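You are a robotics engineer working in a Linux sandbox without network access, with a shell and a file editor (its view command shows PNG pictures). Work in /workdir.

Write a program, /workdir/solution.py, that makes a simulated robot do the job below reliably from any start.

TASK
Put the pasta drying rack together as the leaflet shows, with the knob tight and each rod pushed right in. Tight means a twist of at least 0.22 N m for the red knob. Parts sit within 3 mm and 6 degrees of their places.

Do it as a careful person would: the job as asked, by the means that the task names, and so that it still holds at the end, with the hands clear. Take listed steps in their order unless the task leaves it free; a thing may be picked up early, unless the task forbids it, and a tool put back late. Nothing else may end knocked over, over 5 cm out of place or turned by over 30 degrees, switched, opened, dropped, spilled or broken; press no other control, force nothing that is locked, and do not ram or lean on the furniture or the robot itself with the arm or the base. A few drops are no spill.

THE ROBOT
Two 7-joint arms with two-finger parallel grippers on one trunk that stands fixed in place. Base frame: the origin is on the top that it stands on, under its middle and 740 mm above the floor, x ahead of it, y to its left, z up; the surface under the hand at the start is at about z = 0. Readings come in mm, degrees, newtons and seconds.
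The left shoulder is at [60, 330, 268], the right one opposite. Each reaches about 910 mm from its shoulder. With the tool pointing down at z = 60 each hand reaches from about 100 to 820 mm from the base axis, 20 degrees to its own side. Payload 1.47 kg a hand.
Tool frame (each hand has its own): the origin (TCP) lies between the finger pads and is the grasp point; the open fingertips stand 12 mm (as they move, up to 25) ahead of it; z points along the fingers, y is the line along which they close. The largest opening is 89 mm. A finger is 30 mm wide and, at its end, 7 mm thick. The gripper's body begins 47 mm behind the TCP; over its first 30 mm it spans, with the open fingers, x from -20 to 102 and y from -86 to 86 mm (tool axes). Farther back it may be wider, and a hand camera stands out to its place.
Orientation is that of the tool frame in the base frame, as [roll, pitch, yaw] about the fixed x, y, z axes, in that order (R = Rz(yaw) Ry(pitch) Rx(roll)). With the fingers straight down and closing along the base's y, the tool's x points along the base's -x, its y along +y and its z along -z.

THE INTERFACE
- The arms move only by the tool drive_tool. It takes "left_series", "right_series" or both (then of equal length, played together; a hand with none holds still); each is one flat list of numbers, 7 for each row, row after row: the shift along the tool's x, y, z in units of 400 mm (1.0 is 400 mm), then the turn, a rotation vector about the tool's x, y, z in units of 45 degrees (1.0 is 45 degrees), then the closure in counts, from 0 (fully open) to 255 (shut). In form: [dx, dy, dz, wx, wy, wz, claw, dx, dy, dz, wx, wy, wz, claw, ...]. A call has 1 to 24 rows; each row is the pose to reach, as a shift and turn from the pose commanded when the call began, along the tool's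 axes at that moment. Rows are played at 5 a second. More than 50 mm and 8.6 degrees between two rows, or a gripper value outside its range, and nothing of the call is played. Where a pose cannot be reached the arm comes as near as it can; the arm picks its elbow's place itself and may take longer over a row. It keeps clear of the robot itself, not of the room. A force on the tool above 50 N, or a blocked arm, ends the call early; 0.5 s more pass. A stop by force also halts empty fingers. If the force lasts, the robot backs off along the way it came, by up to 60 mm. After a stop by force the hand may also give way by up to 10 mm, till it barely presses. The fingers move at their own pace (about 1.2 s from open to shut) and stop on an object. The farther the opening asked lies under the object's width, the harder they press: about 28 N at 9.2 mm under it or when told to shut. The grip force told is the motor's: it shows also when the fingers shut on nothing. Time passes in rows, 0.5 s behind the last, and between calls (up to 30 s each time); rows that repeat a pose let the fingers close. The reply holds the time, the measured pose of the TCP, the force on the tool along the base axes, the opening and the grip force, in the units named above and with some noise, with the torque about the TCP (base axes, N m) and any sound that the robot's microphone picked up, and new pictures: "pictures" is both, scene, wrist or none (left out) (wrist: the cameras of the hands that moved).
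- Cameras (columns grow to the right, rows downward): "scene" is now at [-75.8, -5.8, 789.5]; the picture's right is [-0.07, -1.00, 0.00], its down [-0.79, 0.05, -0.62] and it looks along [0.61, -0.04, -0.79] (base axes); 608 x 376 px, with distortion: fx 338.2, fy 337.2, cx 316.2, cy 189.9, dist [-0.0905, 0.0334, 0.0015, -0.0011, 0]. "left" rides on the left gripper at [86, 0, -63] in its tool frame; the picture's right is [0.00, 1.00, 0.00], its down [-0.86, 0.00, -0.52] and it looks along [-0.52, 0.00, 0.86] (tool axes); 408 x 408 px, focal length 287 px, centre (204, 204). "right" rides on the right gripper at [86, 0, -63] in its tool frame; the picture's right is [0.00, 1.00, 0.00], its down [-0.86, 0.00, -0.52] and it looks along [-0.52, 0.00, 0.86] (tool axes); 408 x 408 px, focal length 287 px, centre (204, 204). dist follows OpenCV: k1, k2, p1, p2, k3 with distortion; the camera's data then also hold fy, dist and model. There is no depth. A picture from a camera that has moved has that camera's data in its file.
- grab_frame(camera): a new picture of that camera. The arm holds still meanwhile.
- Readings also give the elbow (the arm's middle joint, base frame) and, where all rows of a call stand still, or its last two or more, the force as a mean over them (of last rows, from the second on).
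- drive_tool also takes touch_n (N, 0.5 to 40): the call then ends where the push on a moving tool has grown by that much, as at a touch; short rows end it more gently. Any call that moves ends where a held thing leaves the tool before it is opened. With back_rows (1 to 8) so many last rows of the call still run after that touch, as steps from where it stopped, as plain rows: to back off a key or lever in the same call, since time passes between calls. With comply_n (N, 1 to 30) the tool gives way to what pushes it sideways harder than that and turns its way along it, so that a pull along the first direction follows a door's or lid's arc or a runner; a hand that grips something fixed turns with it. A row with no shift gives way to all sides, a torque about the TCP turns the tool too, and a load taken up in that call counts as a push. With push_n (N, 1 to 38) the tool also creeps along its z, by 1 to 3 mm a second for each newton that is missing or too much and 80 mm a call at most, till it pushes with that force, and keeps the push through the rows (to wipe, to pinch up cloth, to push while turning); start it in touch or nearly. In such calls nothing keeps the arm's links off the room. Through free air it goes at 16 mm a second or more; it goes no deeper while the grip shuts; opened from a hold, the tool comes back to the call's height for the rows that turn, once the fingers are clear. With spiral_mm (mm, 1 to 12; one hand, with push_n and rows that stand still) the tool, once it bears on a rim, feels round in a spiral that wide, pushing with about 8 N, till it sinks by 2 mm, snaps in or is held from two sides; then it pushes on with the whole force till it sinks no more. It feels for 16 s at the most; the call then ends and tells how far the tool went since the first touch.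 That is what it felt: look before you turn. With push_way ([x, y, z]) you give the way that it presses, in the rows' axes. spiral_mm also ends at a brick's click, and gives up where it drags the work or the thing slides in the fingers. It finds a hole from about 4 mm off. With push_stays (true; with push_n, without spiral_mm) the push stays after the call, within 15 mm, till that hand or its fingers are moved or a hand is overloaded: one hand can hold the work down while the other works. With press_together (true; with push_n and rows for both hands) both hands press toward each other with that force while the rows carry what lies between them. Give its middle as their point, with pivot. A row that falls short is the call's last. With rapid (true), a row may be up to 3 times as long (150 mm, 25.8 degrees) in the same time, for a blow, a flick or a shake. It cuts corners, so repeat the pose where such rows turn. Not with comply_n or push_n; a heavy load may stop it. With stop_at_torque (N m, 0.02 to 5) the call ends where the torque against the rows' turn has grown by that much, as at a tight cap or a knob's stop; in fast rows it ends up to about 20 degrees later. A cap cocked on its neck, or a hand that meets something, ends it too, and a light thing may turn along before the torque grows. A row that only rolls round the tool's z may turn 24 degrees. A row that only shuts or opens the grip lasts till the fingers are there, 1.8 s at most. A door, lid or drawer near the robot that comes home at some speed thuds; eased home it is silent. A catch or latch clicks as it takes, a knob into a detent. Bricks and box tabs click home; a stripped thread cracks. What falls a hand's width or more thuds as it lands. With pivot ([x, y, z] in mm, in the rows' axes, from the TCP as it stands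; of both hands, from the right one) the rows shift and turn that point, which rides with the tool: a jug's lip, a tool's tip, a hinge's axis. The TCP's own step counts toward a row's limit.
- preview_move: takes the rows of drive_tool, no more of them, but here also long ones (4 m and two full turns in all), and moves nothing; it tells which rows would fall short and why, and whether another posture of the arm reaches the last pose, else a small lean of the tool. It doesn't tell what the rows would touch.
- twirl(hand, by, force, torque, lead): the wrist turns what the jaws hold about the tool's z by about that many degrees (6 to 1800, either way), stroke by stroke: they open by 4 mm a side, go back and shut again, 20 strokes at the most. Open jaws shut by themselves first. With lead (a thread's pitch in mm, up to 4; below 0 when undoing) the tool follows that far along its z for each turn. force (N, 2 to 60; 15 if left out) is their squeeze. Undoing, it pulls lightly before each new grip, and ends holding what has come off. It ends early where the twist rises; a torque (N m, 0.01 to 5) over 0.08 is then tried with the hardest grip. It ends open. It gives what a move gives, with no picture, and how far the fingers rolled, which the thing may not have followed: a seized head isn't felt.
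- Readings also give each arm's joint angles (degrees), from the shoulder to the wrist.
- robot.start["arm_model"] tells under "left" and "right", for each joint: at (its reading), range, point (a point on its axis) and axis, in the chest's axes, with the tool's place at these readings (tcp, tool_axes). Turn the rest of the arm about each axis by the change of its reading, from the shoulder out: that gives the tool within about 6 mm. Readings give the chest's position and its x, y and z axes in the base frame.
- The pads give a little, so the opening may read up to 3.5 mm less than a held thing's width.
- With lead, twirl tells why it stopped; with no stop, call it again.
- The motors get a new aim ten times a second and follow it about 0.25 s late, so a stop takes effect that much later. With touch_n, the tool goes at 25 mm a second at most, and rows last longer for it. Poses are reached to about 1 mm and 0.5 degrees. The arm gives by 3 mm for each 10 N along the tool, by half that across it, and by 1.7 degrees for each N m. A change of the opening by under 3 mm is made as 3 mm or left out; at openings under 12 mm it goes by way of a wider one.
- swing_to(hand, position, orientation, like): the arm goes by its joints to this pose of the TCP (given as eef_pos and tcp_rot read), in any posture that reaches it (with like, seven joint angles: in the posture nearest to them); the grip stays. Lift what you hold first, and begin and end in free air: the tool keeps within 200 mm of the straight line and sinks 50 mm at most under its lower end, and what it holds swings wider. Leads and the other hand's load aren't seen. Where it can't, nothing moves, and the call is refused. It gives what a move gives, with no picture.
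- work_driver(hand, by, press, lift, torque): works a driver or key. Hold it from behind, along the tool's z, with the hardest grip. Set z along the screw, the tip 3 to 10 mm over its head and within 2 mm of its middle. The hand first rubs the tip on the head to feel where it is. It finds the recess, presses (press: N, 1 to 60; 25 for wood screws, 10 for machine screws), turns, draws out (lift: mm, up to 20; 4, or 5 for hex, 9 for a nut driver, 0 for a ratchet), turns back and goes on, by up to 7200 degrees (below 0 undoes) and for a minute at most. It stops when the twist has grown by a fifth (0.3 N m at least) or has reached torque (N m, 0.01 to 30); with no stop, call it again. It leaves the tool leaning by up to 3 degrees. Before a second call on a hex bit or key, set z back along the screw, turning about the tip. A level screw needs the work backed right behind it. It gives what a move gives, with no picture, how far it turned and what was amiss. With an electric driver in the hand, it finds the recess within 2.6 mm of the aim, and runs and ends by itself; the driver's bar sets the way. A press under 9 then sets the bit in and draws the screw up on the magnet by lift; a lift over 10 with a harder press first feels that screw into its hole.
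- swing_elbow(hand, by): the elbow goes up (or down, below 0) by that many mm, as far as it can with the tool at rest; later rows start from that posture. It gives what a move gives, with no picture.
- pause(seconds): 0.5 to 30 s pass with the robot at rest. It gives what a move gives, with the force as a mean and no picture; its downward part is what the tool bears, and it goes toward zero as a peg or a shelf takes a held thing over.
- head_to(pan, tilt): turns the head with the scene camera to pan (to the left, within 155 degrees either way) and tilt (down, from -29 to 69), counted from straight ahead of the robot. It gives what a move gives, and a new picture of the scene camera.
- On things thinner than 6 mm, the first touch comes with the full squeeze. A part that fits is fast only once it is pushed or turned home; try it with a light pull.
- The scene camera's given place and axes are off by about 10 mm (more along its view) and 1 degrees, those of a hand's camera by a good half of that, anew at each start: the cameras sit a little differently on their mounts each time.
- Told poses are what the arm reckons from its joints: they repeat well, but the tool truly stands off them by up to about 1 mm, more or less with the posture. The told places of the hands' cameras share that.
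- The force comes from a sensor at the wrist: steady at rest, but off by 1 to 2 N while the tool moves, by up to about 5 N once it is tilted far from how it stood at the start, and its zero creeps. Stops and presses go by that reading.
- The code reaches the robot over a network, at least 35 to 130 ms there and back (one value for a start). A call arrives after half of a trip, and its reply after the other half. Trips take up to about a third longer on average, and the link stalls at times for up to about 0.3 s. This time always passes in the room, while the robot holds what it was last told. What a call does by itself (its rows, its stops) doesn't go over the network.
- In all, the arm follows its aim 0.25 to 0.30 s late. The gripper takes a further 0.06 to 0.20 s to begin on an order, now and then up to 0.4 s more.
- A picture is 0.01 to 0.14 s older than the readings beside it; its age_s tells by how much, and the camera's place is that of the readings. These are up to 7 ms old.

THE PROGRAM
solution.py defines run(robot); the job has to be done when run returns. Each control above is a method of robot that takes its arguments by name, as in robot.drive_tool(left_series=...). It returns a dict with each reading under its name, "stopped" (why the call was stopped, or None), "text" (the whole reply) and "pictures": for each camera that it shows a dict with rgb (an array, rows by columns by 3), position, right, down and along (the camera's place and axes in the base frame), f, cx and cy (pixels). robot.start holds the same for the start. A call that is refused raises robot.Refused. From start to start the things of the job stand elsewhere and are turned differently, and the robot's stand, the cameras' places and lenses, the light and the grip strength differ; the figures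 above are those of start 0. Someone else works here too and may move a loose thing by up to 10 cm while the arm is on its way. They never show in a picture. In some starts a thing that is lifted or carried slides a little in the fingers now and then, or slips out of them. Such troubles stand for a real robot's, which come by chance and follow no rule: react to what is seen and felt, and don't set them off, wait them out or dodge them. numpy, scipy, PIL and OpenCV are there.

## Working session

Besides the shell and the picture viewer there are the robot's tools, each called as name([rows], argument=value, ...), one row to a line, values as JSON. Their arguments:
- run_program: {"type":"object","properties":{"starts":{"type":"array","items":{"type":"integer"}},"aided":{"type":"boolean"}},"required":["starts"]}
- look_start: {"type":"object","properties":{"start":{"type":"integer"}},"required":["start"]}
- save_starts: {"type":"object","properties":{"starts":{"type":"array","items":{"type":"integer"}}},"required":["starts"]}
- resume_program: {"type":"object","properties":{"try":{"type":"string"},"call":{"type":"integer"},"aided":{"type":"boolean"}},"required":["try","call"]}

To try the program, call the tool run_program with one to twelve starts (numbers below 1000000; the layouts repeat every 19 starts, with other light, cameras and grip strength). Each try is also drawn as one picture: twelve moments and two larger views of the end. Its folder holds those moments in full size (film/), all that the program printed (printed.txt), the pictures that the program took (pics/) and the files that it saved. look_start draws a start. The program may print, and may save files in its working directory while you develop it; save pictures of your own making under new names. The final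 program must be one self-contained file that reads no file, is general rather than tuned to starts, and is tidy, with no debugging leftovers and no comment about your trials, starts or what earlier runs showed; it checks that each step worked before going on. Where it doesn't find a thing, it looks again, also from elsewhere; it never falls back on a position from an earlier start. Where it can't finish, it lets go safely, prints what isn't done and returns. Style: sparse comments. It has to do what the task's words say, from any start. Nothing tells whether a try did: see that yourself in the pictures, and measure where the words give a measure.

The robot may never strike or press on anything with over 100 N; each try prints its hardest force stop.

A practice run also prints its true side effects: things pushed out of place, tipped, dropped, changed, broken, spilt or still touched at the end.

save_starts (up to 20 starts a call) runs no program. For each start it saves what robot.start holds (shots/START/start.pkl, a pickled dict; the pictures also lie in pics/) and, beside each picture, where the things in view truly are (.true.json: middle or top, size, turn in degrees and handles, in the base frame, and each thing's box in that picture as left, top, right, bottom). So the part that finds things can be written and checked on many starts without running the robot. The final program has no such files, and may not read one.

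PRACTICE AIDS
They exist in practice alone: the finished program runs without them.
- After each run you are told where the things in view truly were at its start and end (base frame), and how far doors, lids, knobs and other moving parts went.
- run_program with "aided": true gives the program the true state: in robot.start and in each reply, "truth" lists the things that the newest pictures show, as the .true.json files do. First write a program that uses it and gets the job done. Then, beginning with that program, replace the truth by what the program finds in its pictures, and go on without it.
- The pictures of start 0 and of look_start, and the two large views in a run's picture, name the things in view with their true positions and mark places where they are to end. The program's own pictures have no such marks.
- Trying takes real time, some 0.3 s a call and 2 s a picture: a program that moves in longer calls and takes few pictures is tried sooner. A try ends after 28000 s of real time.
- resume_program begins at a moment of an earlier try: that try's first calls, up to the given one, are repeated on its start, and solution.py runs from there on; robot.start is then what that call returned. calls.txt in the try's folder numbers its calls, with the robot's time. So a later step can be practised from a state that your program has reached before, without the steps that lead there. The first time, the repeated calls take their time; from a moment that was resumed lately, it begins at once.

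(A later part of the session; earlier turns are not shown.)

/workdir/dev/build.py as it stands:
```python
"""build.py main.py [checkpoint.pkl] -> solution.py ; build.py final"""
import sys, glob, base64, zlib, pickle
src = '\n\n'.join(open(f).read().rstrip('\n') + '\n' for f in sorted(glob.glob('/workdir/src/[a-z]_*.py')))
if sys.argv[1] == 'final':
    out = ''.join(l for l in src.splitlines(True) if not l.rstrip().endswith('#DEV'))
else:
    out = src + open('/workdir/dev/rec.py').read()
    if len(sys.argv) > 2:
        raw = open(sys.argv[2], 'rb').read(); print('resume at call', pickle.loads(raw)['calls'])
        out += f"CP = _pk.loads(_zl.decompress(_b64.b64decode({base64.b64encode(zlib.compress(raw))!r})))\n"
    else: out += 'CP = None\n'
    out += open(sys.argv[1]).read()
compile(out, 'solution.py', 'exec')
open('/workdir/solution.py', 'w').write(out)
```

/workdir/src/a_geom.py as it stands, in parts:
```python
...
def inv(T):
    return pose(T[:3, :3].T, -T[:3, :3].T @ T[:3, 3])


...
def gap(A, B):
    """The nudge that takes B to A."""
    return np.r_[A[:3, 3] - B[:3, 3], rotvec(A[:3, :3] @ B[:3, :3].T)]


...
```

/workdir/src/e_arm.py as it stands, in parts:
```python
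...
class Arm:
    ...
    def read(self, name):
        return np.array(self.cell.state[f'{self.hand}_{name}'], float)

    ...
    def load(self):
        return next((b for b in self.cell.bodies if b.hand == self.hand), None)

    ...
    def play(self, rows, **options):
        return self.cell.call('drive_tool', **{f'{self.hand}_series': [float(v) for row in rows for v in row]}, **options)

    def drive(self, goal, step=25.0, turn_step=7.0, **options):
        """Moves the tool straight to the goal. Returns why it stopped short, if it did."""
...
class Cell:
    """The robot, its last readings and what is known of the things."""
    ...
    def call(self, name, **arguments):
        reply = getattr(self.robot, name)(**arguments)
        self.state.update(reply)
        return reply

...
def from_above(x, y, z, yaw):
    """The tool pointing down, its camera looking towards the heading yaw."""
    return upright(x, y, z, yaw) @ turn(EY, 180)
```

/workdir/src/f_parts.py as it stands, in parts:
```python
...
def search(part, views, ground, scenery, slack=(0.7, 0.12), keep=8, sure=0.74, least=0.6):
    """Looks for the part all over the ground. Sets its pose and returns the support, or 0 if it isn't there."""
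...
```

View /tmp/s.png

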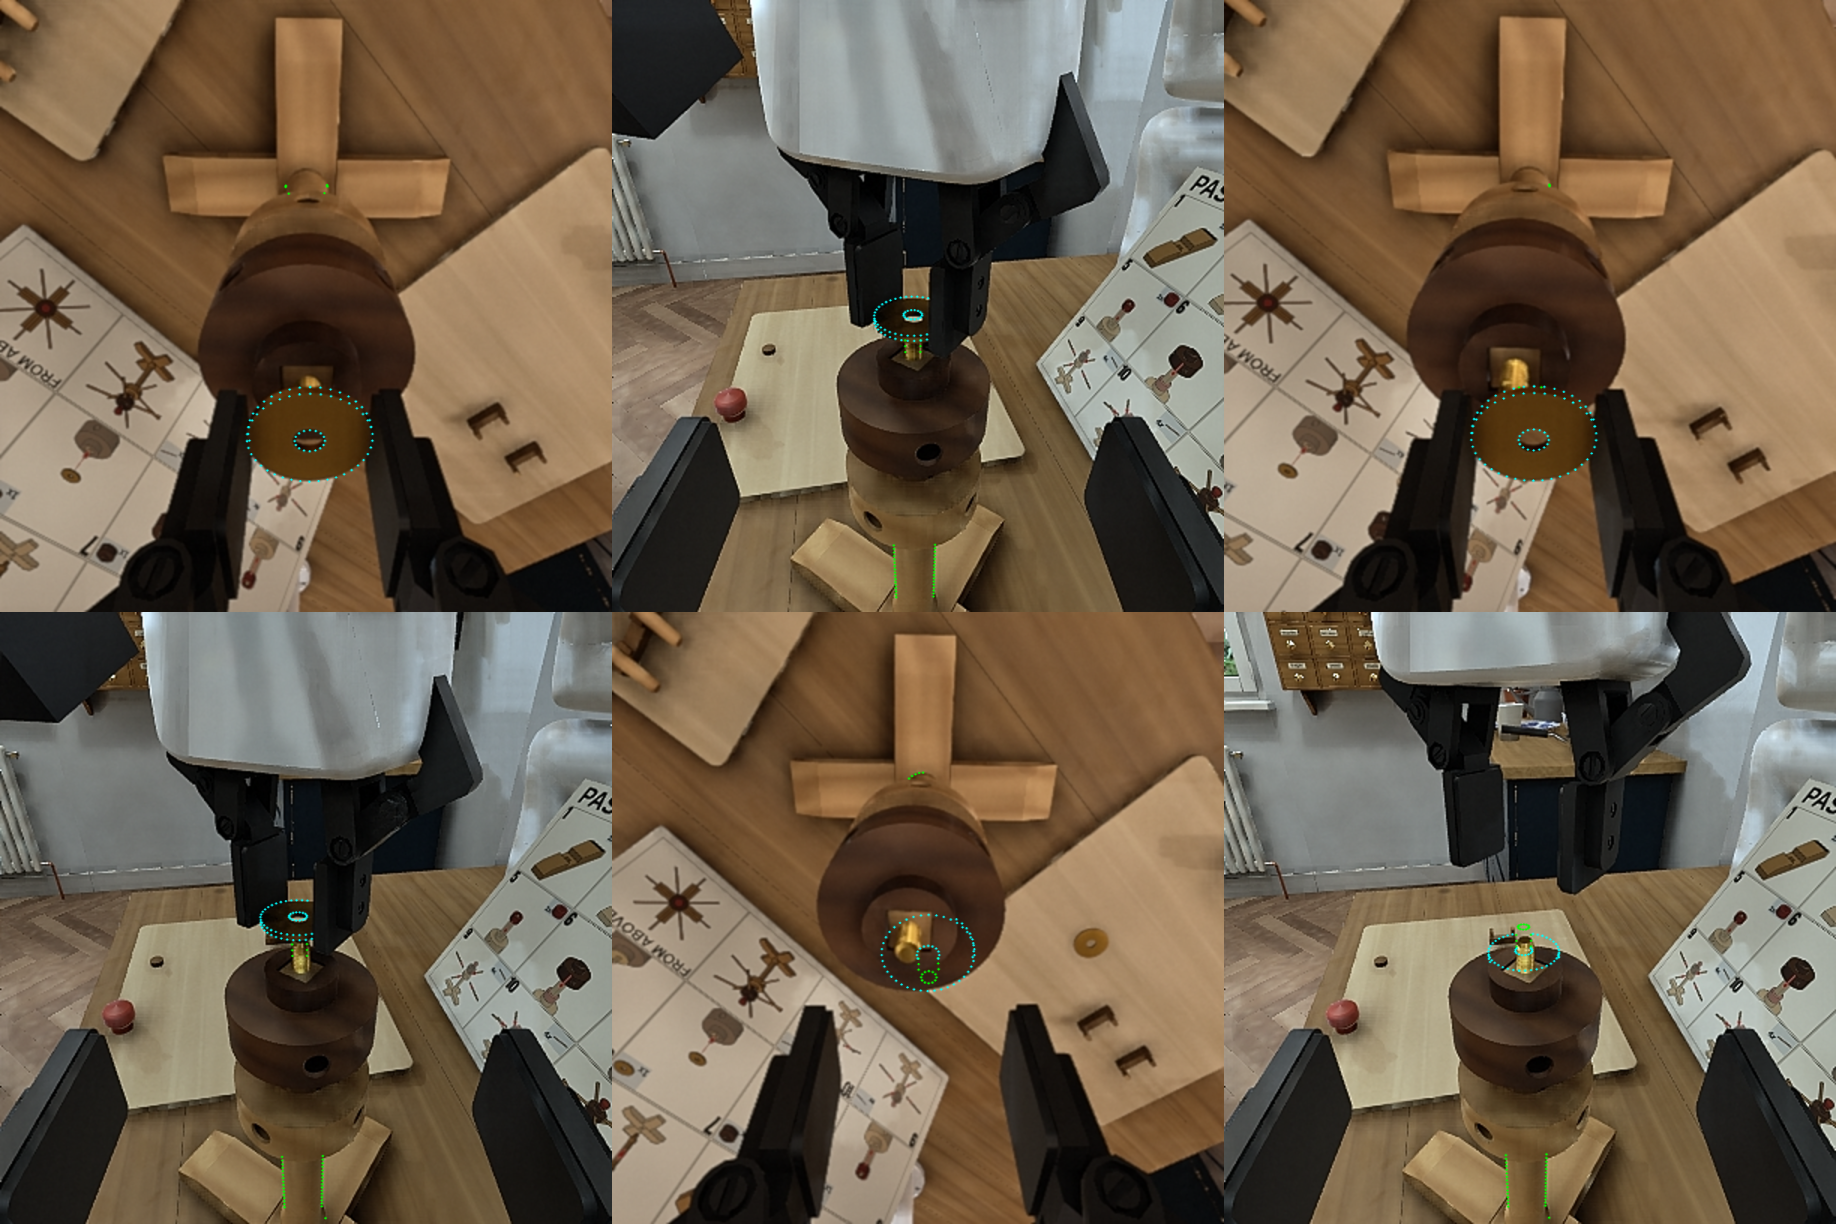

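```bash
cd /workdir && python3 - <<'EOF'
import re
t=open('runs/015_start2/log.txt').read()
blocks=re.split(r'\n(?=\d+ (?:drive_tool|swing_to|grab_frame))',t)
print(blocks[45][:1500])
for b in blocks[38:75]:
    h=b.split('\n')[0]; m=re.search(r'right_eef_pos: (\[.*?\])',b); r=re.search(r'right_tcp_rot: (\[.*?\])',b); f=re.search(r'right_contact_force: (\[.*?\])',b)
    print(h[:40].ljust(40), m and m.group(1), r and r.group(1), f and f.group(1), 'stopped' in b)
EOF
sed -n '322,330p' runs/015_start2/calls.txt | cut -c1-200; ls runs/015_start2 | grep -v '^v'
```

```text
326 drive_tool {} v10
t: 413.9
left_eef_pos: [507.6, 142.3, 285.8]
left_tcp_rot: [4.7, -88.8, 75.3]
left_contact_force: [-1.3, 1.6, -2.6]
left_ft_torque: [-0.39, 0.07, 0.22]
left_width: 88.8
left_finger_force: 0.0
left_joint angles: [-1.6, 20.0, -7.7, 115.5, 78.9, 105.8, -137.1]
left_elbow: [209.0, 341.1, 526.2]
right_eef_pos: [489.6, 31.2, 290.6]
right_tcp_rot: [-177.6, -2.7, 47.0]
right_contact_force: [0.1, -0.3, 0.4]
right_ft_torque: [0.04, 0.02, 0.0]
right_width: 34.0
right_finger_force: 27.6
right_joint angles: [33.6, 14.5, 6.2, 89.1, 1.2, 74.1, -7.7]
right_elbow: [159.9, -257.0, 539.0]
right joints allow a turn about the tool's z of: [190.0, -170.0]
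chest position: [-0.0, -0.0, 268.0]
chest axes: [[1.0, 0.0, 0.0], [0.0, 1.0, 0.0], [0.0, 0.0, 1.0]]
head pan, tilt: [0.1, 56.9]
319 drive_tool {} v10                    [489.4, 32.1, 290.7] [-178.0, -2.4, 46.5] [0.1, -0.1, 0.4] False
320 drive_tool {} v10                    [489.2, 32.4, 290.6] [-177.8, -2.7, 46.5] [0.1, 0.2, 0.4] False
321 drive_tool {} v10                    [490.9, 31.1, 290.7] [-177.6, -2.8, 46.5] [0.0, -0.1, 0.4] False
322 drive_tool {} v10                    [489.6, 32.6, 291.6] [-178.0, -2.4, 47.1] [-0.2, -0.2, 0.5] False
323 drive_tool {'touch_n': 3} v10        [489.4, 32.5, 288.4] [-178.0, -2.4, 46.5] [-0.2, -0.6, 0.8] True
324 drive_tool {} v10                    [489.5, 31.6, 290.7] [-178.0, -2.4, 46.5] [-0.2, -0.4, 0.3] False
325 drive_tool {} v10                    [490.7, 31.3, 290.9] [-178.0, -3.1, 46.5] [0.0, -0.5, 0.3] False
326 drive_tool {} v10                    [489.6, 31.2, 290.6] [-177.6, -2.7, 47.0] [0.1, -0.3, 0.4] False
327 drive_tool {} v10                    [490.9, 31.2, 290.7] [-178.0, -2.4, 46.5] [0.1, -0.4, 0.5] False
328 drive_tool {} v10                    [490.9, 31.2, 290.5] [-178.0, -2.4, 46.5] [-0.1, -0.4, 0.5] False
329 drive_tool {'touch_n': 3} v10        [490.2, 31.5, 288.2] [-177.6, -2.7, 47.0] [0.1, -0.5, 1.2] True
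330 drive_tool {} v10                    [490.1, 31.2, 290.3] [-178.4, -2.7, 46.5] [-0.1, -0.5, 0.4] False
331 drive_tool {} v10                    [491.8, 31.7, 290.7] [-177.6, -2.8, 46.4] [0.0, -0.3, 0.4] False
332 drive_tool {} v10                    [490.3, 32.8, 290.5] [-178.0, -2.4, 47.0] [0.0, -0.6, 0.3] False
333 drive_tool {} v10                    [490.8, 31.3, 291.8] [-177.6, -2.7, 46.4] [0.1, -0.3, 0.3] False
334 drive_tool {} v10                    [490.4, 32.7, 290.6] [-178.0, -2.4, 47.0] [0.1, -0.4, 0.3] False
335 drive_tool {'touch_n': 3} v10        [490.8, 32.8, 288.4] [-178.3, -2.7, 46.5] [-0.1, -0.4, 1.3] True
336 drive_tool {} v10                    [490.5, 31.6, 290.7] [-177.6, -2.7, 46.4] [-0.2, -0.5, 0.6] False
337 drive_tool {} v10                    [490.1, 33.0, 290.8] [-178.0, -2.4, 47.0] [-0.1, -0.5, 0.5] False
338 drive_tool {} v10                    [490.3, 32.8, 290.4] [-177.6, -2.7, 46.4] [0.0, -0.4, 0.5] False
339 drive_tool {} v10                    [489.5, 32.9, 291.6] [-178.4, -2.7, 46.5] [0.0, -0.6, 0.3] False
340 drive_tool {} v10                    [490.6, 32.7, 290.2] [-177.6, -2.7, 46.9] [-0.1, -0.4, 0.4] False
341 drive_tool {'touch_n': 3} v10        [489.8, 33.1, 288.3] [-177.9, -2.6, 46.9] [0.1, -0.5, 1.1] True
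342 drive_tool {} v10                    [489.4, 33.2, 290.5] [-177.9, -2.6, 46.4] [0.1, -0.4, 0.6] False
343 drive_tool {} v10                    [489.6, 31.8, 290.8] [-177.9, -2.6, 46.4] [0.1, -0.4, 0.6] False
344 drive_tool {} v10                    [489.5, 32.9, 290.7] [-177.9, -2.6, 46.9] [-0.1, -0.6, 0.6] False
345 drive_tool {} v10                    [488.5, 33.0, 290.3] [-177.9, -2.6, 46.9] [0.0, -0.4, 0.6] False
346 drive_tool {} v10                    [489.7, 32.1, 291.5] [-177.9, -2.6, 46.4] [-0.2, -0.5, 0.5] False
347 drive_tool {'touch_n': 3} v10        [489.5, 32.0, 288.0] [-177.9, -2.6, 46.4] [-0.2, -0.5, 1.2] True
348 drive_tool {} v10                    [489.2, 33.1, 290.8] [-177.9, -2.5, 46.9] [0.0, -0.5, 0.2] False
349 drive_tool {} v10                    [488.8, 31.9, 290.9] [-177.9, -2.6, 46.9] [0.0, -0.5, 0.5] False
350 drive_tool {} v10                    [488.9, 30.8, 290.8] [-177.9, -2.6, 46.4] [-0.1, -0.4, 0.4] False
351 drive_tool {} v10                    [488.8, 31.9, 290.6] [-177.9, -2.6, 46.4] [-0.1, -0.3, 0.5] False
352 drive_tool {} v10                    [488.8, 31.8, 290.5] [-177.9, -2.6, 46.9] [-0.1, -0.5, 0.4] False
353 drive_tool {'touch_n': 3} v10        [489.1, 32.2, 287.9] [-177.9, -2.6, 46.9] [-0.2, -0.5, 1.2] True
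354 drive_tool {} v10                    [489.2, 31.1, 291.1] [-177.9, -2.6, 46.4] [0.1, -0.4, 0.3] False
355 drive_tool {} v10                    [489.2, 31.3, 290.9] [-177.9, -2.6, 46.4] [0.0, -0.5, 0.3] False
322 409.2 s drive_tool
323 411.3 s drive_tool
324 412.1 s drive_tool
325 413.0 s drive_tool
326 413.9 s drive_tool
327 414.8 s drive_tool
328 415.6 s drive_tool
329 417.6 s drive_tool
330 418.5 s drive_tool
calls.txt
cp_crash.pkl
cp_washer.pkl
film
film.png
log.txt
pics
printed.txt
solution.py
```

```bash
cd /workdir && python3 - <<'EOF'
import re
t=open('runs/015_start2/log.txt').read()
blocks=re.split(r'\n(?=\d+ (?:drive_tool|swing_to|grab_frame))',t)
for b in blocks[14:66]:
    h=b.split('\n')[0]; m=re.search(r'right_eef_pos: (\[.*?\])',b); r=re.search(r'right_joint angles: (\[.*?\])',b)
    if m and 'drive' in h: print(h[:32].ljust(32), m.group(1), r.group(1))
print([b for b in blocks if b.startswith('323')][0][-600:])
EOF
```

```text
295 drive_tool {} v2             [637.6, -319.9, 159.9] [9.1, 24.5, -9.8, 96.3, 5.1, 59.8, -2.3]
297 drive_tool {} v2             [491.2, 43.7, 328.5] [36.3, 19.1, 6.0, 76.1, -2.0, 84.5, -4.4]
301 drive_tool {} v4             [490.0, 44.9, 292.7] [35.6, 17.9, 6.3, 83.7, -1.2, 77.6, -5.2]
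302 drive_tool {} v4             [491.2, 42.7, 292.5] [35.7, 18.1, 6.1, 83.4, -1.5, 78.1, -4.7]
303 drive_tool {} v4             [490.3, 42.8, 292.5] [35.6, 18.3, 6.2, 83.0, -1.2, 78.6, -4.8]
304 drive_tool {} v4             [490.5, 42.7, 291.5] [35.5, 17.6, 6.2, 84.3, -1.1, 77.2, -4.9]
307 drive_tool {} v6             [491.3, 39.4, 292.6] [34.8, 17.4, 6.2, 84.4, -0.3, 77.4, -6.2]
308 drive_tool {} v6             [490.6, 39.2, 293.1] [35.1, 16.9, 6.2, 85.2, -0.6, 76.8, -5.5]
309 drive_tool {} v6             [490.8, 39.1, 292.9] [35.0, 16.9, 6.2, 85.2, -0.6, 76.8, -5.5]
310 drive_tool {} v6             [490.6, 38.8, 291.8] [34.8, 16.5, 6.2, 85.9, -0.2, 76.2, -6.3]
313 drive_tool {} v8             [490.9, 35.6, 293.2] [34.3, 16.1, 6.1, 86.2, 0.5, 76.2, -6.5]
314 drive_tool {} v8             [490.9, 35.5, 292.1] [34.3, 16.1, 6.2, 86.5, 0.5, 76.0, -6.5]
315 drive_tool {} v8             [489.7, 35.6, 291.9] [34.3, 15.9, 6.2, 86.7, 0.5, 75.9, -6.5]
316 drive_tool {} v8             [490.6, 34.5, 292.8] [34.3, 15.6, 6.2, 87.1, 0.2, 75.5, -6.9]
319 drive_tool {} v10            [489.4, 32.1, 290.7] [34.0, 14.8, 6.1, 88.6, 0.8, 74.5, -6.9]
320 drive_tool {} v10            [489.2, 32.4, 290.6] [33.9, 14.7, 6.1, 88.9, 1.0, 74.1, -7.1]
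321 drive_tool {} v10            [490.9, 31.1, 290.7] [33.7, 14.6, 6.1, 89.1, 1.2, 73.9, -7.3]
322 drive_tool {} v10            [489.6, 32.6, 291.6] [34.0, 14.9, 6.2, 88.4, 0.7, 74.6, -7.4]
323 drive_tool {'touch_n': 3} v1 [489.4, 32.5, 288.4] [34.0, 15.0, 6.2, 88.8, 0.7, 74.2, -6.8]
324 drive_tool {} v10            [489.5, 31.6, 290.7] [33.9, 14.8, 6.2, 88.6, 0.7, 74.5, -6.9]
325 drive_tool {} v10            [490.7, 31.3, 290.9] [33.8, 14.3, 6.1, 89.4, 0.9, 73.5, -7.1]
326 drive_tool {} v10            [489.6, 31.2, 290.6] [33.6, 14.5, 6.2, 89.1, 1.2, 74.1, -7.7]
327 drive_tool {} v10            [490.9, 31.2, 290.7] [33.8, 15.0, 6.1, 88.4, 0.7, 74.6, -7.0]
328 drive_tool {} v10            [490.9, 31.2, 290.5] [33.8, 15.0, 6.1, 88.4, 0.7, 74.6, -7.0]
329 drive_tool {'touch_n': 3} v1 [490.2, 31.5, 288.2] [33.6, 14.6, 6.3, 89.3, 1.2, 73.7, -7.8]
330 drive_tool {} v10            [490.1, 31.2, 290.3] [33.9, 14.5, 6.2, 89.1, 0.4, 74.0, -6.8]
331 drive_tool {} v10            [491.8, 31.7, 290.7] [33.6, 14.9, 6.2, 88.5, 1.1, 74.2, -7.2]
332 drive_tool {} v10            [490.3, 32.8, 290.5] [33.8, 15.2, 6.3, 88.2, 0.7, 74.7, -7.3]
333 drive_tool {} v10            [490.8, 31.3, 291.8] [33.6, 14.7, 6.2, 88.7, 1.2, 74.2, -7.2]
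334 drive_tool {} v10            [490.4, 32.7, 290.6] [33.8, 15.1, 6.3, 88.2, 0.7, 74.7, -7.3]
335 drive_tool {'touch_n': 3} v1 [490.8, 32.8, 288.4] [33.9, 14.9, 6.3, 89.0, 0.4, 73.7, -6.6]
336 drive_tool {} v10            [490.5, 31.6, 290.7] [33.5, 14.7, 6.3, 88.8, 1.2, 74.1, -7.1]
337 drive_tool {} v10            [490.1, 33.0, 290.8] [33.8, 15.1, 6.4, 88.1, 0.7, 74.7, -7.2]
338 drive_tool {} v10            [490.3, 32.8, 290.4] [33.6, 14.8, 6.4, 88.7, 1.1, 74.1, -7.0]
339 drive_tool {} v10            [489.5, 32.9, 291.6] [34.0, 14.6, 6.4, 88.8, 0.4, 74.1, -6.5]
340 drive_tool {} v10            [490.6, 32.7, 290.2] [33.5, 14.9, 6.4, 88.7, 1.1, 74.1, -7.5]
341 drive_tool {'touch_n': 3} v1 [489.8, 33.1, 288.3] [33.7, 14.9, 6.5, 89.0, 0.8, 73.9, -7.2]
342 drive_tool {} v10            [489.4, 33.2, 290.5] [33.8, 14.8, 6.4, 88.7, 0.8, 74.3, -6.7]
343 drive_tool {} v10            [489.6, 31.8, 290.8] [33.7, 14.7, 6.4, 88.9, 0.8, 74.2, -6.8]
344 drive_tool {} v10            [489.5, 32.9, 290.7] [33.7, 14.8, 6.5, 88.6, 0.8, 74.3, -7.2]
345 drive_tool {} v10            [488.5, 33.0, 290.3] [33.7, 14.7, 6.5, 88.9, 0.8, 74.2, -7.1]
346 drive_tool {} v10            [489.7, 32.1, 291.5] [33.7, 14.7, 6.4, 88.8, 0.8, 74.4, -6.8]
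_tcp_rot: [-178.0, -2.4, 46.5]
right_contact_force: [-0.2, -0.6, 0.8]
right_ft_torque: [0.06, -0.01, 0.0]
right_width: 34.0
right_finger_force: 27.7
right_joint angles: [34.0, 15.0, 6.2, 88.8, 0.7, 74.2, -6.8]
right_elbow: [160.9, -255.1, 538.0]
right joints allow a turn about the tool's z of: [180.0, -170.0]
chest position: [-0.0, -0.0, 268.0]
chest axes: [[1.0, 0.0, 0.0], [0.0, 1.0, 0.0], [0.0, 0.0, 1.0]]
head pan, tilt: [0.1, 56.9]
stopped in row 7 (right hand): the force on the tool changed by as much as was asked; the commanded pose now lies on the row's line, as far along as the tool got
```

```bash
cd /workdir && cat > dev/m3.py <<'EOF'
def run(robot):
    job = Cell(robot); arm = job.arms['right']
    arm.drive(from_above(490, -60, 330, 130))
    def step(d, n=1, **k):
        R = T0[:3, :3]
        rows = [[*(R.T @ np.array(d, float) * (i + 1) / n / 400), 0, 0, 0, 0] for i in range(n)]
        arm.play(rows, **k); cmd[:] += d
        g = gap(arm.T, T0); return np.r_[g[:3] - cmd, g[3:]]
    T0 = arm.T; cmd = np.zeros(3)
    print('still'); [print(step((0, 0, 0))) for _ in range(3)]
    for d in ((0.25, 0, 0), (-0.25, 0, 0), (0, 0.25, 0), (0, -0.25, 0), (0, 0, -1), (0, 0, 1)):
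        print(d); [print(step(d)) for _ in range(5)]
    print('updown')
    for _ in range(3):
        print(step((0, 0, 10), 2), step((0, 0, -6), 3), step((0, 0, -4), 4, touch_n=3))
    print('aside')
    for a in ((1, 0), (0, 1), (-1, 0), (0, -1)):
        print(step((*a, 10), 2), step((0, 0, -6), 3), step((0, 0, -4), 4, touch_n=3))
    print('wait'); job.call('pause', seconds=3); print(step((0, 0, 0)))
EOF
python3 dev/build.py dev/m3.py
```

```text
(no output)
```

run_program(starts=[2], aided=true)

```text
start 2: the program ran to its end; ended at 64 s after 57 calls; force stops 0; side effects: none; picture: runs/016_start2/film.png
truly, at the start (base frame, mm): notched foot middle [548.0, 68.0, 12.0], turned -8.0 degrees; arched foot middle [388.0, -280.0, 22.0], turned 90.0 degrees; rack post middle [464.0, -261.0, 35.0], turned -180.0 degrees; pale hub middle [553.0, -385.0, 29.0], turned 90.0 degrees; drying rod middle [654.0, 342.0, 27.0], turned 7.0 degrees; drying rod middle [616.0, 338.0, 27.0], turned 7.0 degrees; drying rod middle [578.0, 333.0, 27.0], turned 7.0 degrees; drying rod middle [541.0, 329.0, 27.0], turned 7.0 degrees; red collar middle [656.0, -388.0, 18.0], turned 136.0 degrees; dark hub middle [553.0, -275.0, 29.0], turned 90.0 degrees; drying rod middle [503.0, 324.0, 27.0], turned 7.0 degrees; drying rod middle [465.0, 320.0, 27.0], turned 7.0 degrees; drying rod middle [427.0, 315.0, 27.0], turned 7.0 degrees; drying rod middle [390.0, 311.0, 27.0], turned 7.0 degrees; brass washer middle [638.0, -320.0, 19.0], turned 90.0 degrees; red knob middle [663.0, -199.0, 26.0], turned -129.0 degrees
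truly, at the end (base frame, mm): notched foot middle [548.0, 68.0, 12.0], turned -8.0 degrees; arched foot middle [388.0, -280.0, 22.0], turned 90.0 degrees; rack post middle [464.0, -261.0, 35.0], turned -180.0 degrees; pale hub middle [553.0, -385.0, 29.0], turned 90.0 degrees; drying rod middle [654.0, 342.0, 27.0], turned 7.0 degrees; drying rod middle [616.0, 338.0, 27.0], turned 7.0 degrees; drying rod middle [578.0, 333.0, 27.0], turned 7.0 degrees; drying rod middle [541.0, 329.0, 27.0], turned 7.0 degrees; dark hub middle [553.0, -275.0, 29.0], turned 90.0 degrees; drying rod middle [503.0, 324.0, 27.0], turned 7.0 degrees; drying rod middle [465.0, 320.0, 27.0], turned 7.0 degrees; drying rod middle [427.0, 315.0, 27.0], turned 7.0 degrees; drying rod middle [390.0, 311.0, 27.0], turned 7.0 degrees; brass washer middle [638.0, -320.0, 19.0], turned 90.0 degrees; red knob middle [663.0, -199.0, 26.0], turned -129.0 degrees; hub board middle [513.0, -260.0, 18.0], turned 90.0 degrees
still
[ 0.   -0.1   0.5  -0.04 -0.2  -0.1 ]
[ 0.   -0.1   0.4  -0.04 -0.2  -0.1 ]
[ 0.   -0.1   0.4  -0.04 -0.2  -0.1 ]
(0.25, 0, 0)
[-0.25  0.    0.4  -0.14 -0.18 -0.1 ]
[-0.4   0.    0.4  -0.04 -0.2  -0.1 ]
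[-0.65  0.    0.4  -0.04 -0.2  -0.1 ]
[ 0.   -1.    0.3  -0.04 -0.2  -0.1 ]
[-0.35 -1.1   0.3  -0.04 -0.2  -0.1 ]
(-0.25, 0, 0)
[-0.1  -1.2   0.2  -0.04 -0.2  -0.1 ]
[ 0.25 -1.2   0.2  -0.02 -0.1  -0.1 ]
[ 0.4  -1.2   0.1  -0.04 -0.2  -0.1 ]
[-0.55 -0.2  -0.2  -0.04 -0.2  -0.1 ]
[-0.2  -0.3  -0.1  -0.14 -0.18 -0.1 ]
(0, 0.25, 0)
[-0.2  -0.45 -0.2  -0.12 -0.08 -0.1 ]
[-0.2  -0.7  -0.1  -0.14 -0.18 -0.1 ]
[-0.2  -0.95 -0.1  -0.14 -0.18 -0.1 ]
[-0.2  -1.2  -0.1  -0.14 -0.18 -0.1 ]
[-0.2  -1.45 -0.1  -0.14 -0.18 -0.1 ]
(0, -0.25, 0)
[-0.2  -1.2  -0.1  -0.14 -0.18 -0.1 ]
[-0.2  -0.95 -0.1  -0.14 -0.18 -0.1 ]
[-0.2  -0.7  -0.1  -0.14 -0.18 -0.1 ]
[-0.2  -0.45 -0.1  -0.14 -0.18 -0.1 ]
[-0.2  -0.2  -0.1  -0.14 -0.18 -0.1 ]
(0, 0, -1)
[-0.2  -0.2   0.9  -0.14 -0.18 -0.1 ]
[-0.2  -0.2   1.1  -0.04 -0.2  -0.1 ]
[-0.1  -0.3   1.   -0.04 -0.2  -0.1 ]
[-0.2  -0.1   0.8  -0.04 -0.2  -0.1 ]
[-0.1  -0.3   0.9  -0.04 -0.2  -0.1 ]
(0, 0, 1)
[-0.2  -0.3   0.9  -0.04 -0.2  -0.1 ]
[-0.3  -0.4   0.9  -0.04 -0.2  -0.1 ]
[-0.2  -0.5   0.9  -0.04 -0.2  -0.1 ]
[-0.1  -0.2   0.9  -0.04 -0.2  -0.1 ]
[ 0.1  -0.3   0.7  -0.04 -0.2  -0.1 ]
updown
[-0.1  -0.2   0.6  -0.14 -0.18 -0.1 ] [ 0.2  -0.6   0.6  -0.02 -0.1  -0.1 ] [ 0.2  -0.7   0.2  -0.14 -0.18 -0.1 ]
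[ 0.   -0.6   0.7  -0.12 -0.08 -0.1 ] [ 0.4  -0.6   0.9  -0.04 -0.2  -0.1 ] [ 0.1  -0.4   0.4  -0.04 -0.2  -0.1 ]
[ 0.   -0.6   0.2  -0.12 -0.08 -0.1 ] [-0.3  -0.7   0.4  -0.02 -0.1  -0.1 ] [-0.3  -0.5   1.   -0.04 -0.2  -0.1 ]
aside
[-1.1  -0.9   0.4  -0.02 -0.1  -0.1 ] [-0.9  -0.8   0.7  -0.14 -0.18 -0.1 ] [-0.9  -1.    0.2  -0.14 -0.18 -0.1 ]
[-0.9  -0.8   0.3  -0.12 -0.08 -0.1 ] [-0.7  -0.9   0.6  -0.02 -0.1  -0.1 ] [-0.6  -0.7   0.2  -0.04 -0.2  -0.1 ]
[ 0.   -0.5   0.5  -0.14 -0.18 -0.1 ] [-0.2  -0.3   0.4  -0.12 -0.08 -0.1 ] [ 0.   -0.3   1.   -0.04 -0.2  -0.1 ]
[-0.4  -0.6   0.5  -0.02 -0.1  -0.1 ] [-0.3  -0.3   0.   -0.12 -0.08 -0.1 ] [-0.4  -0.5   0.5  -0.14 -0.18 -0.1 ]
wait
[-0.5  -0.4   0.5  -0.04 -0.2  -0.1 ]
```

```bash
cd /workdir && cat > dev/m3.py <<'EOF'
def run(robot):
    job = Cell(robot); arm = job.arms['right']
    out = []
    def sweep(d, n):
        T0 = arm.T; got = []
        for k in range(2 * n):
            s = 1 if k < n else -1
            arm.play([[*(s * np.array(d[:3]) / 400), *(s * np.array(d[3:]) / 45), 0]])
            got.append(gap(inv(T0) @ arm.T, np.eye(4)))
        out.append((d, T0, np.array(got)))
    arm.drive(from_above(490, -60, 330, 130))
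    for k in range(3): sweep(np.eye(6)[k] * 0.2, 22)
    sweep(np.eye(6)[3] * 0.1, 14)
    _pk.dump(out, open('sweep.pkl', 'wb'))
EOF
python3 dev/build.py dev/m3.py
```

```text
(no output)
```

run_program(starts=[2], aided=true)

```text
start 2: the program ran to its end; ended at 145 s after 161 calls; force stops 0; side effects: none; picture: runs/017_start2/film.png
truly, at the start (base frame, mm): notched foot middle [548.0, 68.0, 12.0], turned -8.0 degrees; arched foot middle [388.0, -280.0, 22.0], turned 90.0 degrees; rack post middle [464.0, -261.0, 35.0], turned -180.0 degrees; pale hub middle [553.0, -385.0, 29.0], turned 90.0 degrees; drying rod middle [654.0, 342.0, 27.0], turned 7.0 degrees; drying rod middle [616.0, 338.0, 27.0], turned 7.0 degrees; drying rod middle [578.0, 333.0, 27.0], turned 7.0 degrees; drying rod middle [541.0, 329.0, 27.0], turned 7.0 degrees; red collar middle [656.0, -388.0, 18.0], turned 136.0 degrees; dark hub middle [553.0, -275.0, 29.0], turned 90.0 degrees; drying rod middle [503.0, 324.0, 27.0], turned 7.0 degrees; drying rod middle [465.0, 320.0, 27.0], turned 7.0 degrees; drying rod middle [427.0, 315.0, 27.0], turned 7.0 degrees; drying rod middle [390.0, 311.0, 27.0], turned 7.0 degrees; brass washer middle [638.0, -320.0, 19.0], turned 90.0 degrees; red knob middle [663.0, -199.0, 26.0], turned -129.0 degrees
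truly, at the end (base frame, mm): notched foot middle [548.0, 68.0, 12.0], turned -8.0 degrees; arched foot middle [388.0, -280.0, 22.0], turned 90.0 degrees; rack post middle [464.0, -261.0, 35.0], turned -180.0 degrees; pale hub middle [553.0, -385.0, 29.0], turned 90.0 degrees; drying rod middle [654.0, 342.0, 27.0], turned 7.0 degrees; drying rod middle [616.0, 338.0, 27.0], turned 7.0 degrees; drying rod middle [578.0, 333.0, 27.0], turned 7.0 degrees; drying rod middle [541.0, 329.0, 27.0], turned 7.0 degrees; dark hub middle [553.0, -275.0, 29.0], turned 90.0 degrees; drying rod middle [503.0, 324.0, 27.0], turned 7.0 degrees; drying rod middle [465.0, 320.0, 27.0], turned 7.0 degrees; drying rod middle [427.0, 315.0, 27.0], turned 7.0 degrees; drying rod middle [390.0, 311.0, 27.0], turned 7.0 degrees; brass washer middle [638.0, -320.0, 19.0], turned 90.0 degrees; red knob middle [663.0, -199.0, 26.0], turned -129.0 degrees; hub board middle [513.0, -260.0, 18.0], turned 90.0 degrees
```

```bash
cd /workdir && python3 - <<'EOF'
import pickle,numpy as np
np.set_printoptions(precision=1,suppress=True,linewidth=250)
for d,T0,g in pickle.load(open('runs/017_start2/sweep.pkl','rb')):
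    print(d)
    for k in range(6):
        if np.ptp(g[:,k])>0.25: print(k,' '.join(f'{x:.1f}' for x in g[:,k]))
EOF
```

```text
[0.2 0.  0.  0.  0.  0. ]
0 0.8 0.7 0.9 0.8 2.1 2.0 2.0 2.0 2.0 2.9 2.8 2.8 2.8 2.8 2.8 3.9 3.8 3.8 3.8 5.0 4.7 4.7 4.7 4.7 4.7 4.7 4.7 3.5 3.6 3.6 3.6 3.6 2.5 2.6 2.6 2.6 2.6 1.5 1.6 1.6 1.6 1.6 0.3 0.4
1 -0.1 -0.0 -0.1 -0.1 -0.3 -0.2 -0.2 -0.2 -0.2 -0.3 -0.2 -0.2 -0.2 -0.2 -0.2 -0.4 -0.4 -0.4 -0.4 0.2 -0.6 -0.6 -0.6 -0.6 -0.6 -0.6 -0.6 -0.2 -0.2 -0.2 -0.2 -0.2 0.0 0.0 0.0 0.0 0.0 0.2 0.2 0.2 0.1 0.2 -0.7 -0.6
2 -0.4 -0.4 -0.5 -0.4 -0.2 -0.2 -0.2 -0.2 -0.2 -0.2 -0.2 -0.2 -0.2 -0.2 -0.2 -0.3 -0.3 -0.3 -0.3 -0.3 -0.7 -0.7 -0.7 -0.7 -0.7 -0.7 -0.7 -0.6 -0.7 -0.7 -0.7 -0.7 -0.4 -0.4 -0.4 -0.4 -0.4 -0.4 -0.5 -0.5 -0.7 -0.5 -0.4 -0.5
[0.  0.2 0.  0.  0.  0. ]
0 0.4 0.3 0.5 0.4 0.4 0.3 0.3 0.3 0.3 0.3 0.3 0.5 0.5 0.5 0.4 0.5 0.7 0.6 0.6 0.6 -0.4 -0.2 -0.3 -0.2 -0.2 -0.2 -0.2 -0.2 0.2 0.3 0.3 0.3 0.0 -0.1 -0.1 0.1 0.2 0.1 -0.1 0.1 0.2 0.2 0.1 0.1
1 0.8 0.7 0.8 0.8 0.8 1.9 2.0 2.0 2.0 2.0 2.0 3.0 2.9 2.9 2.8 2.9 3.8 3.9 3.9 3.9 4.3 5.2 5.3 3.9 3.9 3.9 3.9 3.9 2.8 2.9 2.9 2.9 3.3 2.4 2.4 2.1 2.1 2.3 1.5 1.4 1.4 1.3 0.3 0.4
2 0.2 0.3 0.4 0.3 0.3 0.1 0.1 0.1 0.1 0.2 0.1 0.1 0.2 0.2 0.1 0.2 0.2 0.2 0.2 0.2 0.4 0.1 0.1 0.1 0.0 0.1 0.0 0.1 0.4 0.4 0.4 0.4 0.9 -0.1 -0.1 -0.1 -0.1 -0.1 -0.1 -0.2 -0.2 0.0 0.2 0.1
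[0.  0.  0.2 0.  0.  0. ]
0 -0.0 -0.0 -0.0 -0.3 -0.3 -0.3 -0.3 -0.3 -0.3 -0.3 -0.3 -0.3 0.0 -0.1 -0.1 -0.1 -0.1 -0.0 -0.1 -0.1 -0.1 -0.1 -0.1 -0.1 -0.1 -0.1 -0.1 0.1 0.2 0.1 0.2 0.2 0.2 0.2 0.2 0.2 0.2 0.0 0.0 0.0 0.0 0.0 0.2 0.2
1 -0.0 -0.0 -0.0 -0.0 -0.0 -0.0 -0.0 -0.0 0.1 0.1 0.1 0.1 -0.3 -0.3 -0.3 -0.3 -0.3 -0.5 -0.4 -0.4 -0.4 -0.4 -0.4 -0.4 -0.4 -0.4 -0.4 -0.4 -0.5 -0.4 -0.5 -0.5 -0.2 -0.2 -0.2 -0.2 -0.2 -0.5 -0.5 -0.5 -0.5 -0.5 -0.1 -0.1
2 0.1 0.1 0.1 1.1 1.0 1.0 1.0 1.0 2.0 2.0 2.0 2.0 2.6 2.7 2.7 2.7 2.7 3.9 3.8 3.8 3.8 3.8 3.8 3.8 3.8 3.8 3.8 2.8 2.9 2.9 2.9 2.9 1.7 1.9 1.8 1.8 1.8 0.8 0.9 0.9 0.9 0.9 -0.2 -0.1
[0.  0.  0.  0.1 0.  0. ]
0 0.0 0.0 -0.1 0.0 0.1 -0.1 -0.1 0.0 -0.1 -0.1 0.1 0.2 -0.5 -0.5 -0.5 -0.5 -0.5 -0.2 -0.2 -0.2 -0.1 -0.2 -0.3 -0.3 -0.5 -0.4 -0.4 -0.4
1 0.0 0.0 0.1 0.1 -0.0 0.1 0.1 0.1 0.2 0.2 0.2 0.3 0.1 0.1 0.1 0.1 0.1 0.0 -0.1 -0.1 0.0 0.0 0.1 0.1 0.1 0.1 0.1 0.1
2 0.0 0.0 0.2 0.2 0.0 0.1 0.1 0.1 0.2 0.2 0.2 0.4 0.6 0.6 0.6 0.6 0.6 -0.4 -0.4 -0.3 -0.3 -0.5 -0.5 -0.6 0.5 0.4 0.4 0.4
3 0.0 0.0 -0.1 0.5 0.4 0.4 0.4 0.4 0.9 0.9 0.9 0.9 1.1 1.1 1.1 1.1 1.1 1.1 0.6 0.6 0.6 0.5 0.5 0.5 0.0 0.0 0.0 0.0
4 0.0 0.0 -0.0 -0.1 -0.1 -0.1 -0.1 -0.1 -0.2 -0.2 -0.1 -0.2 0.3 0.3 0.3 0.3 0.3 0.2 0.4 0.4 0.3 -0.2 -0.2 -0.1 0.0 0.0 0.0 0.0
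```

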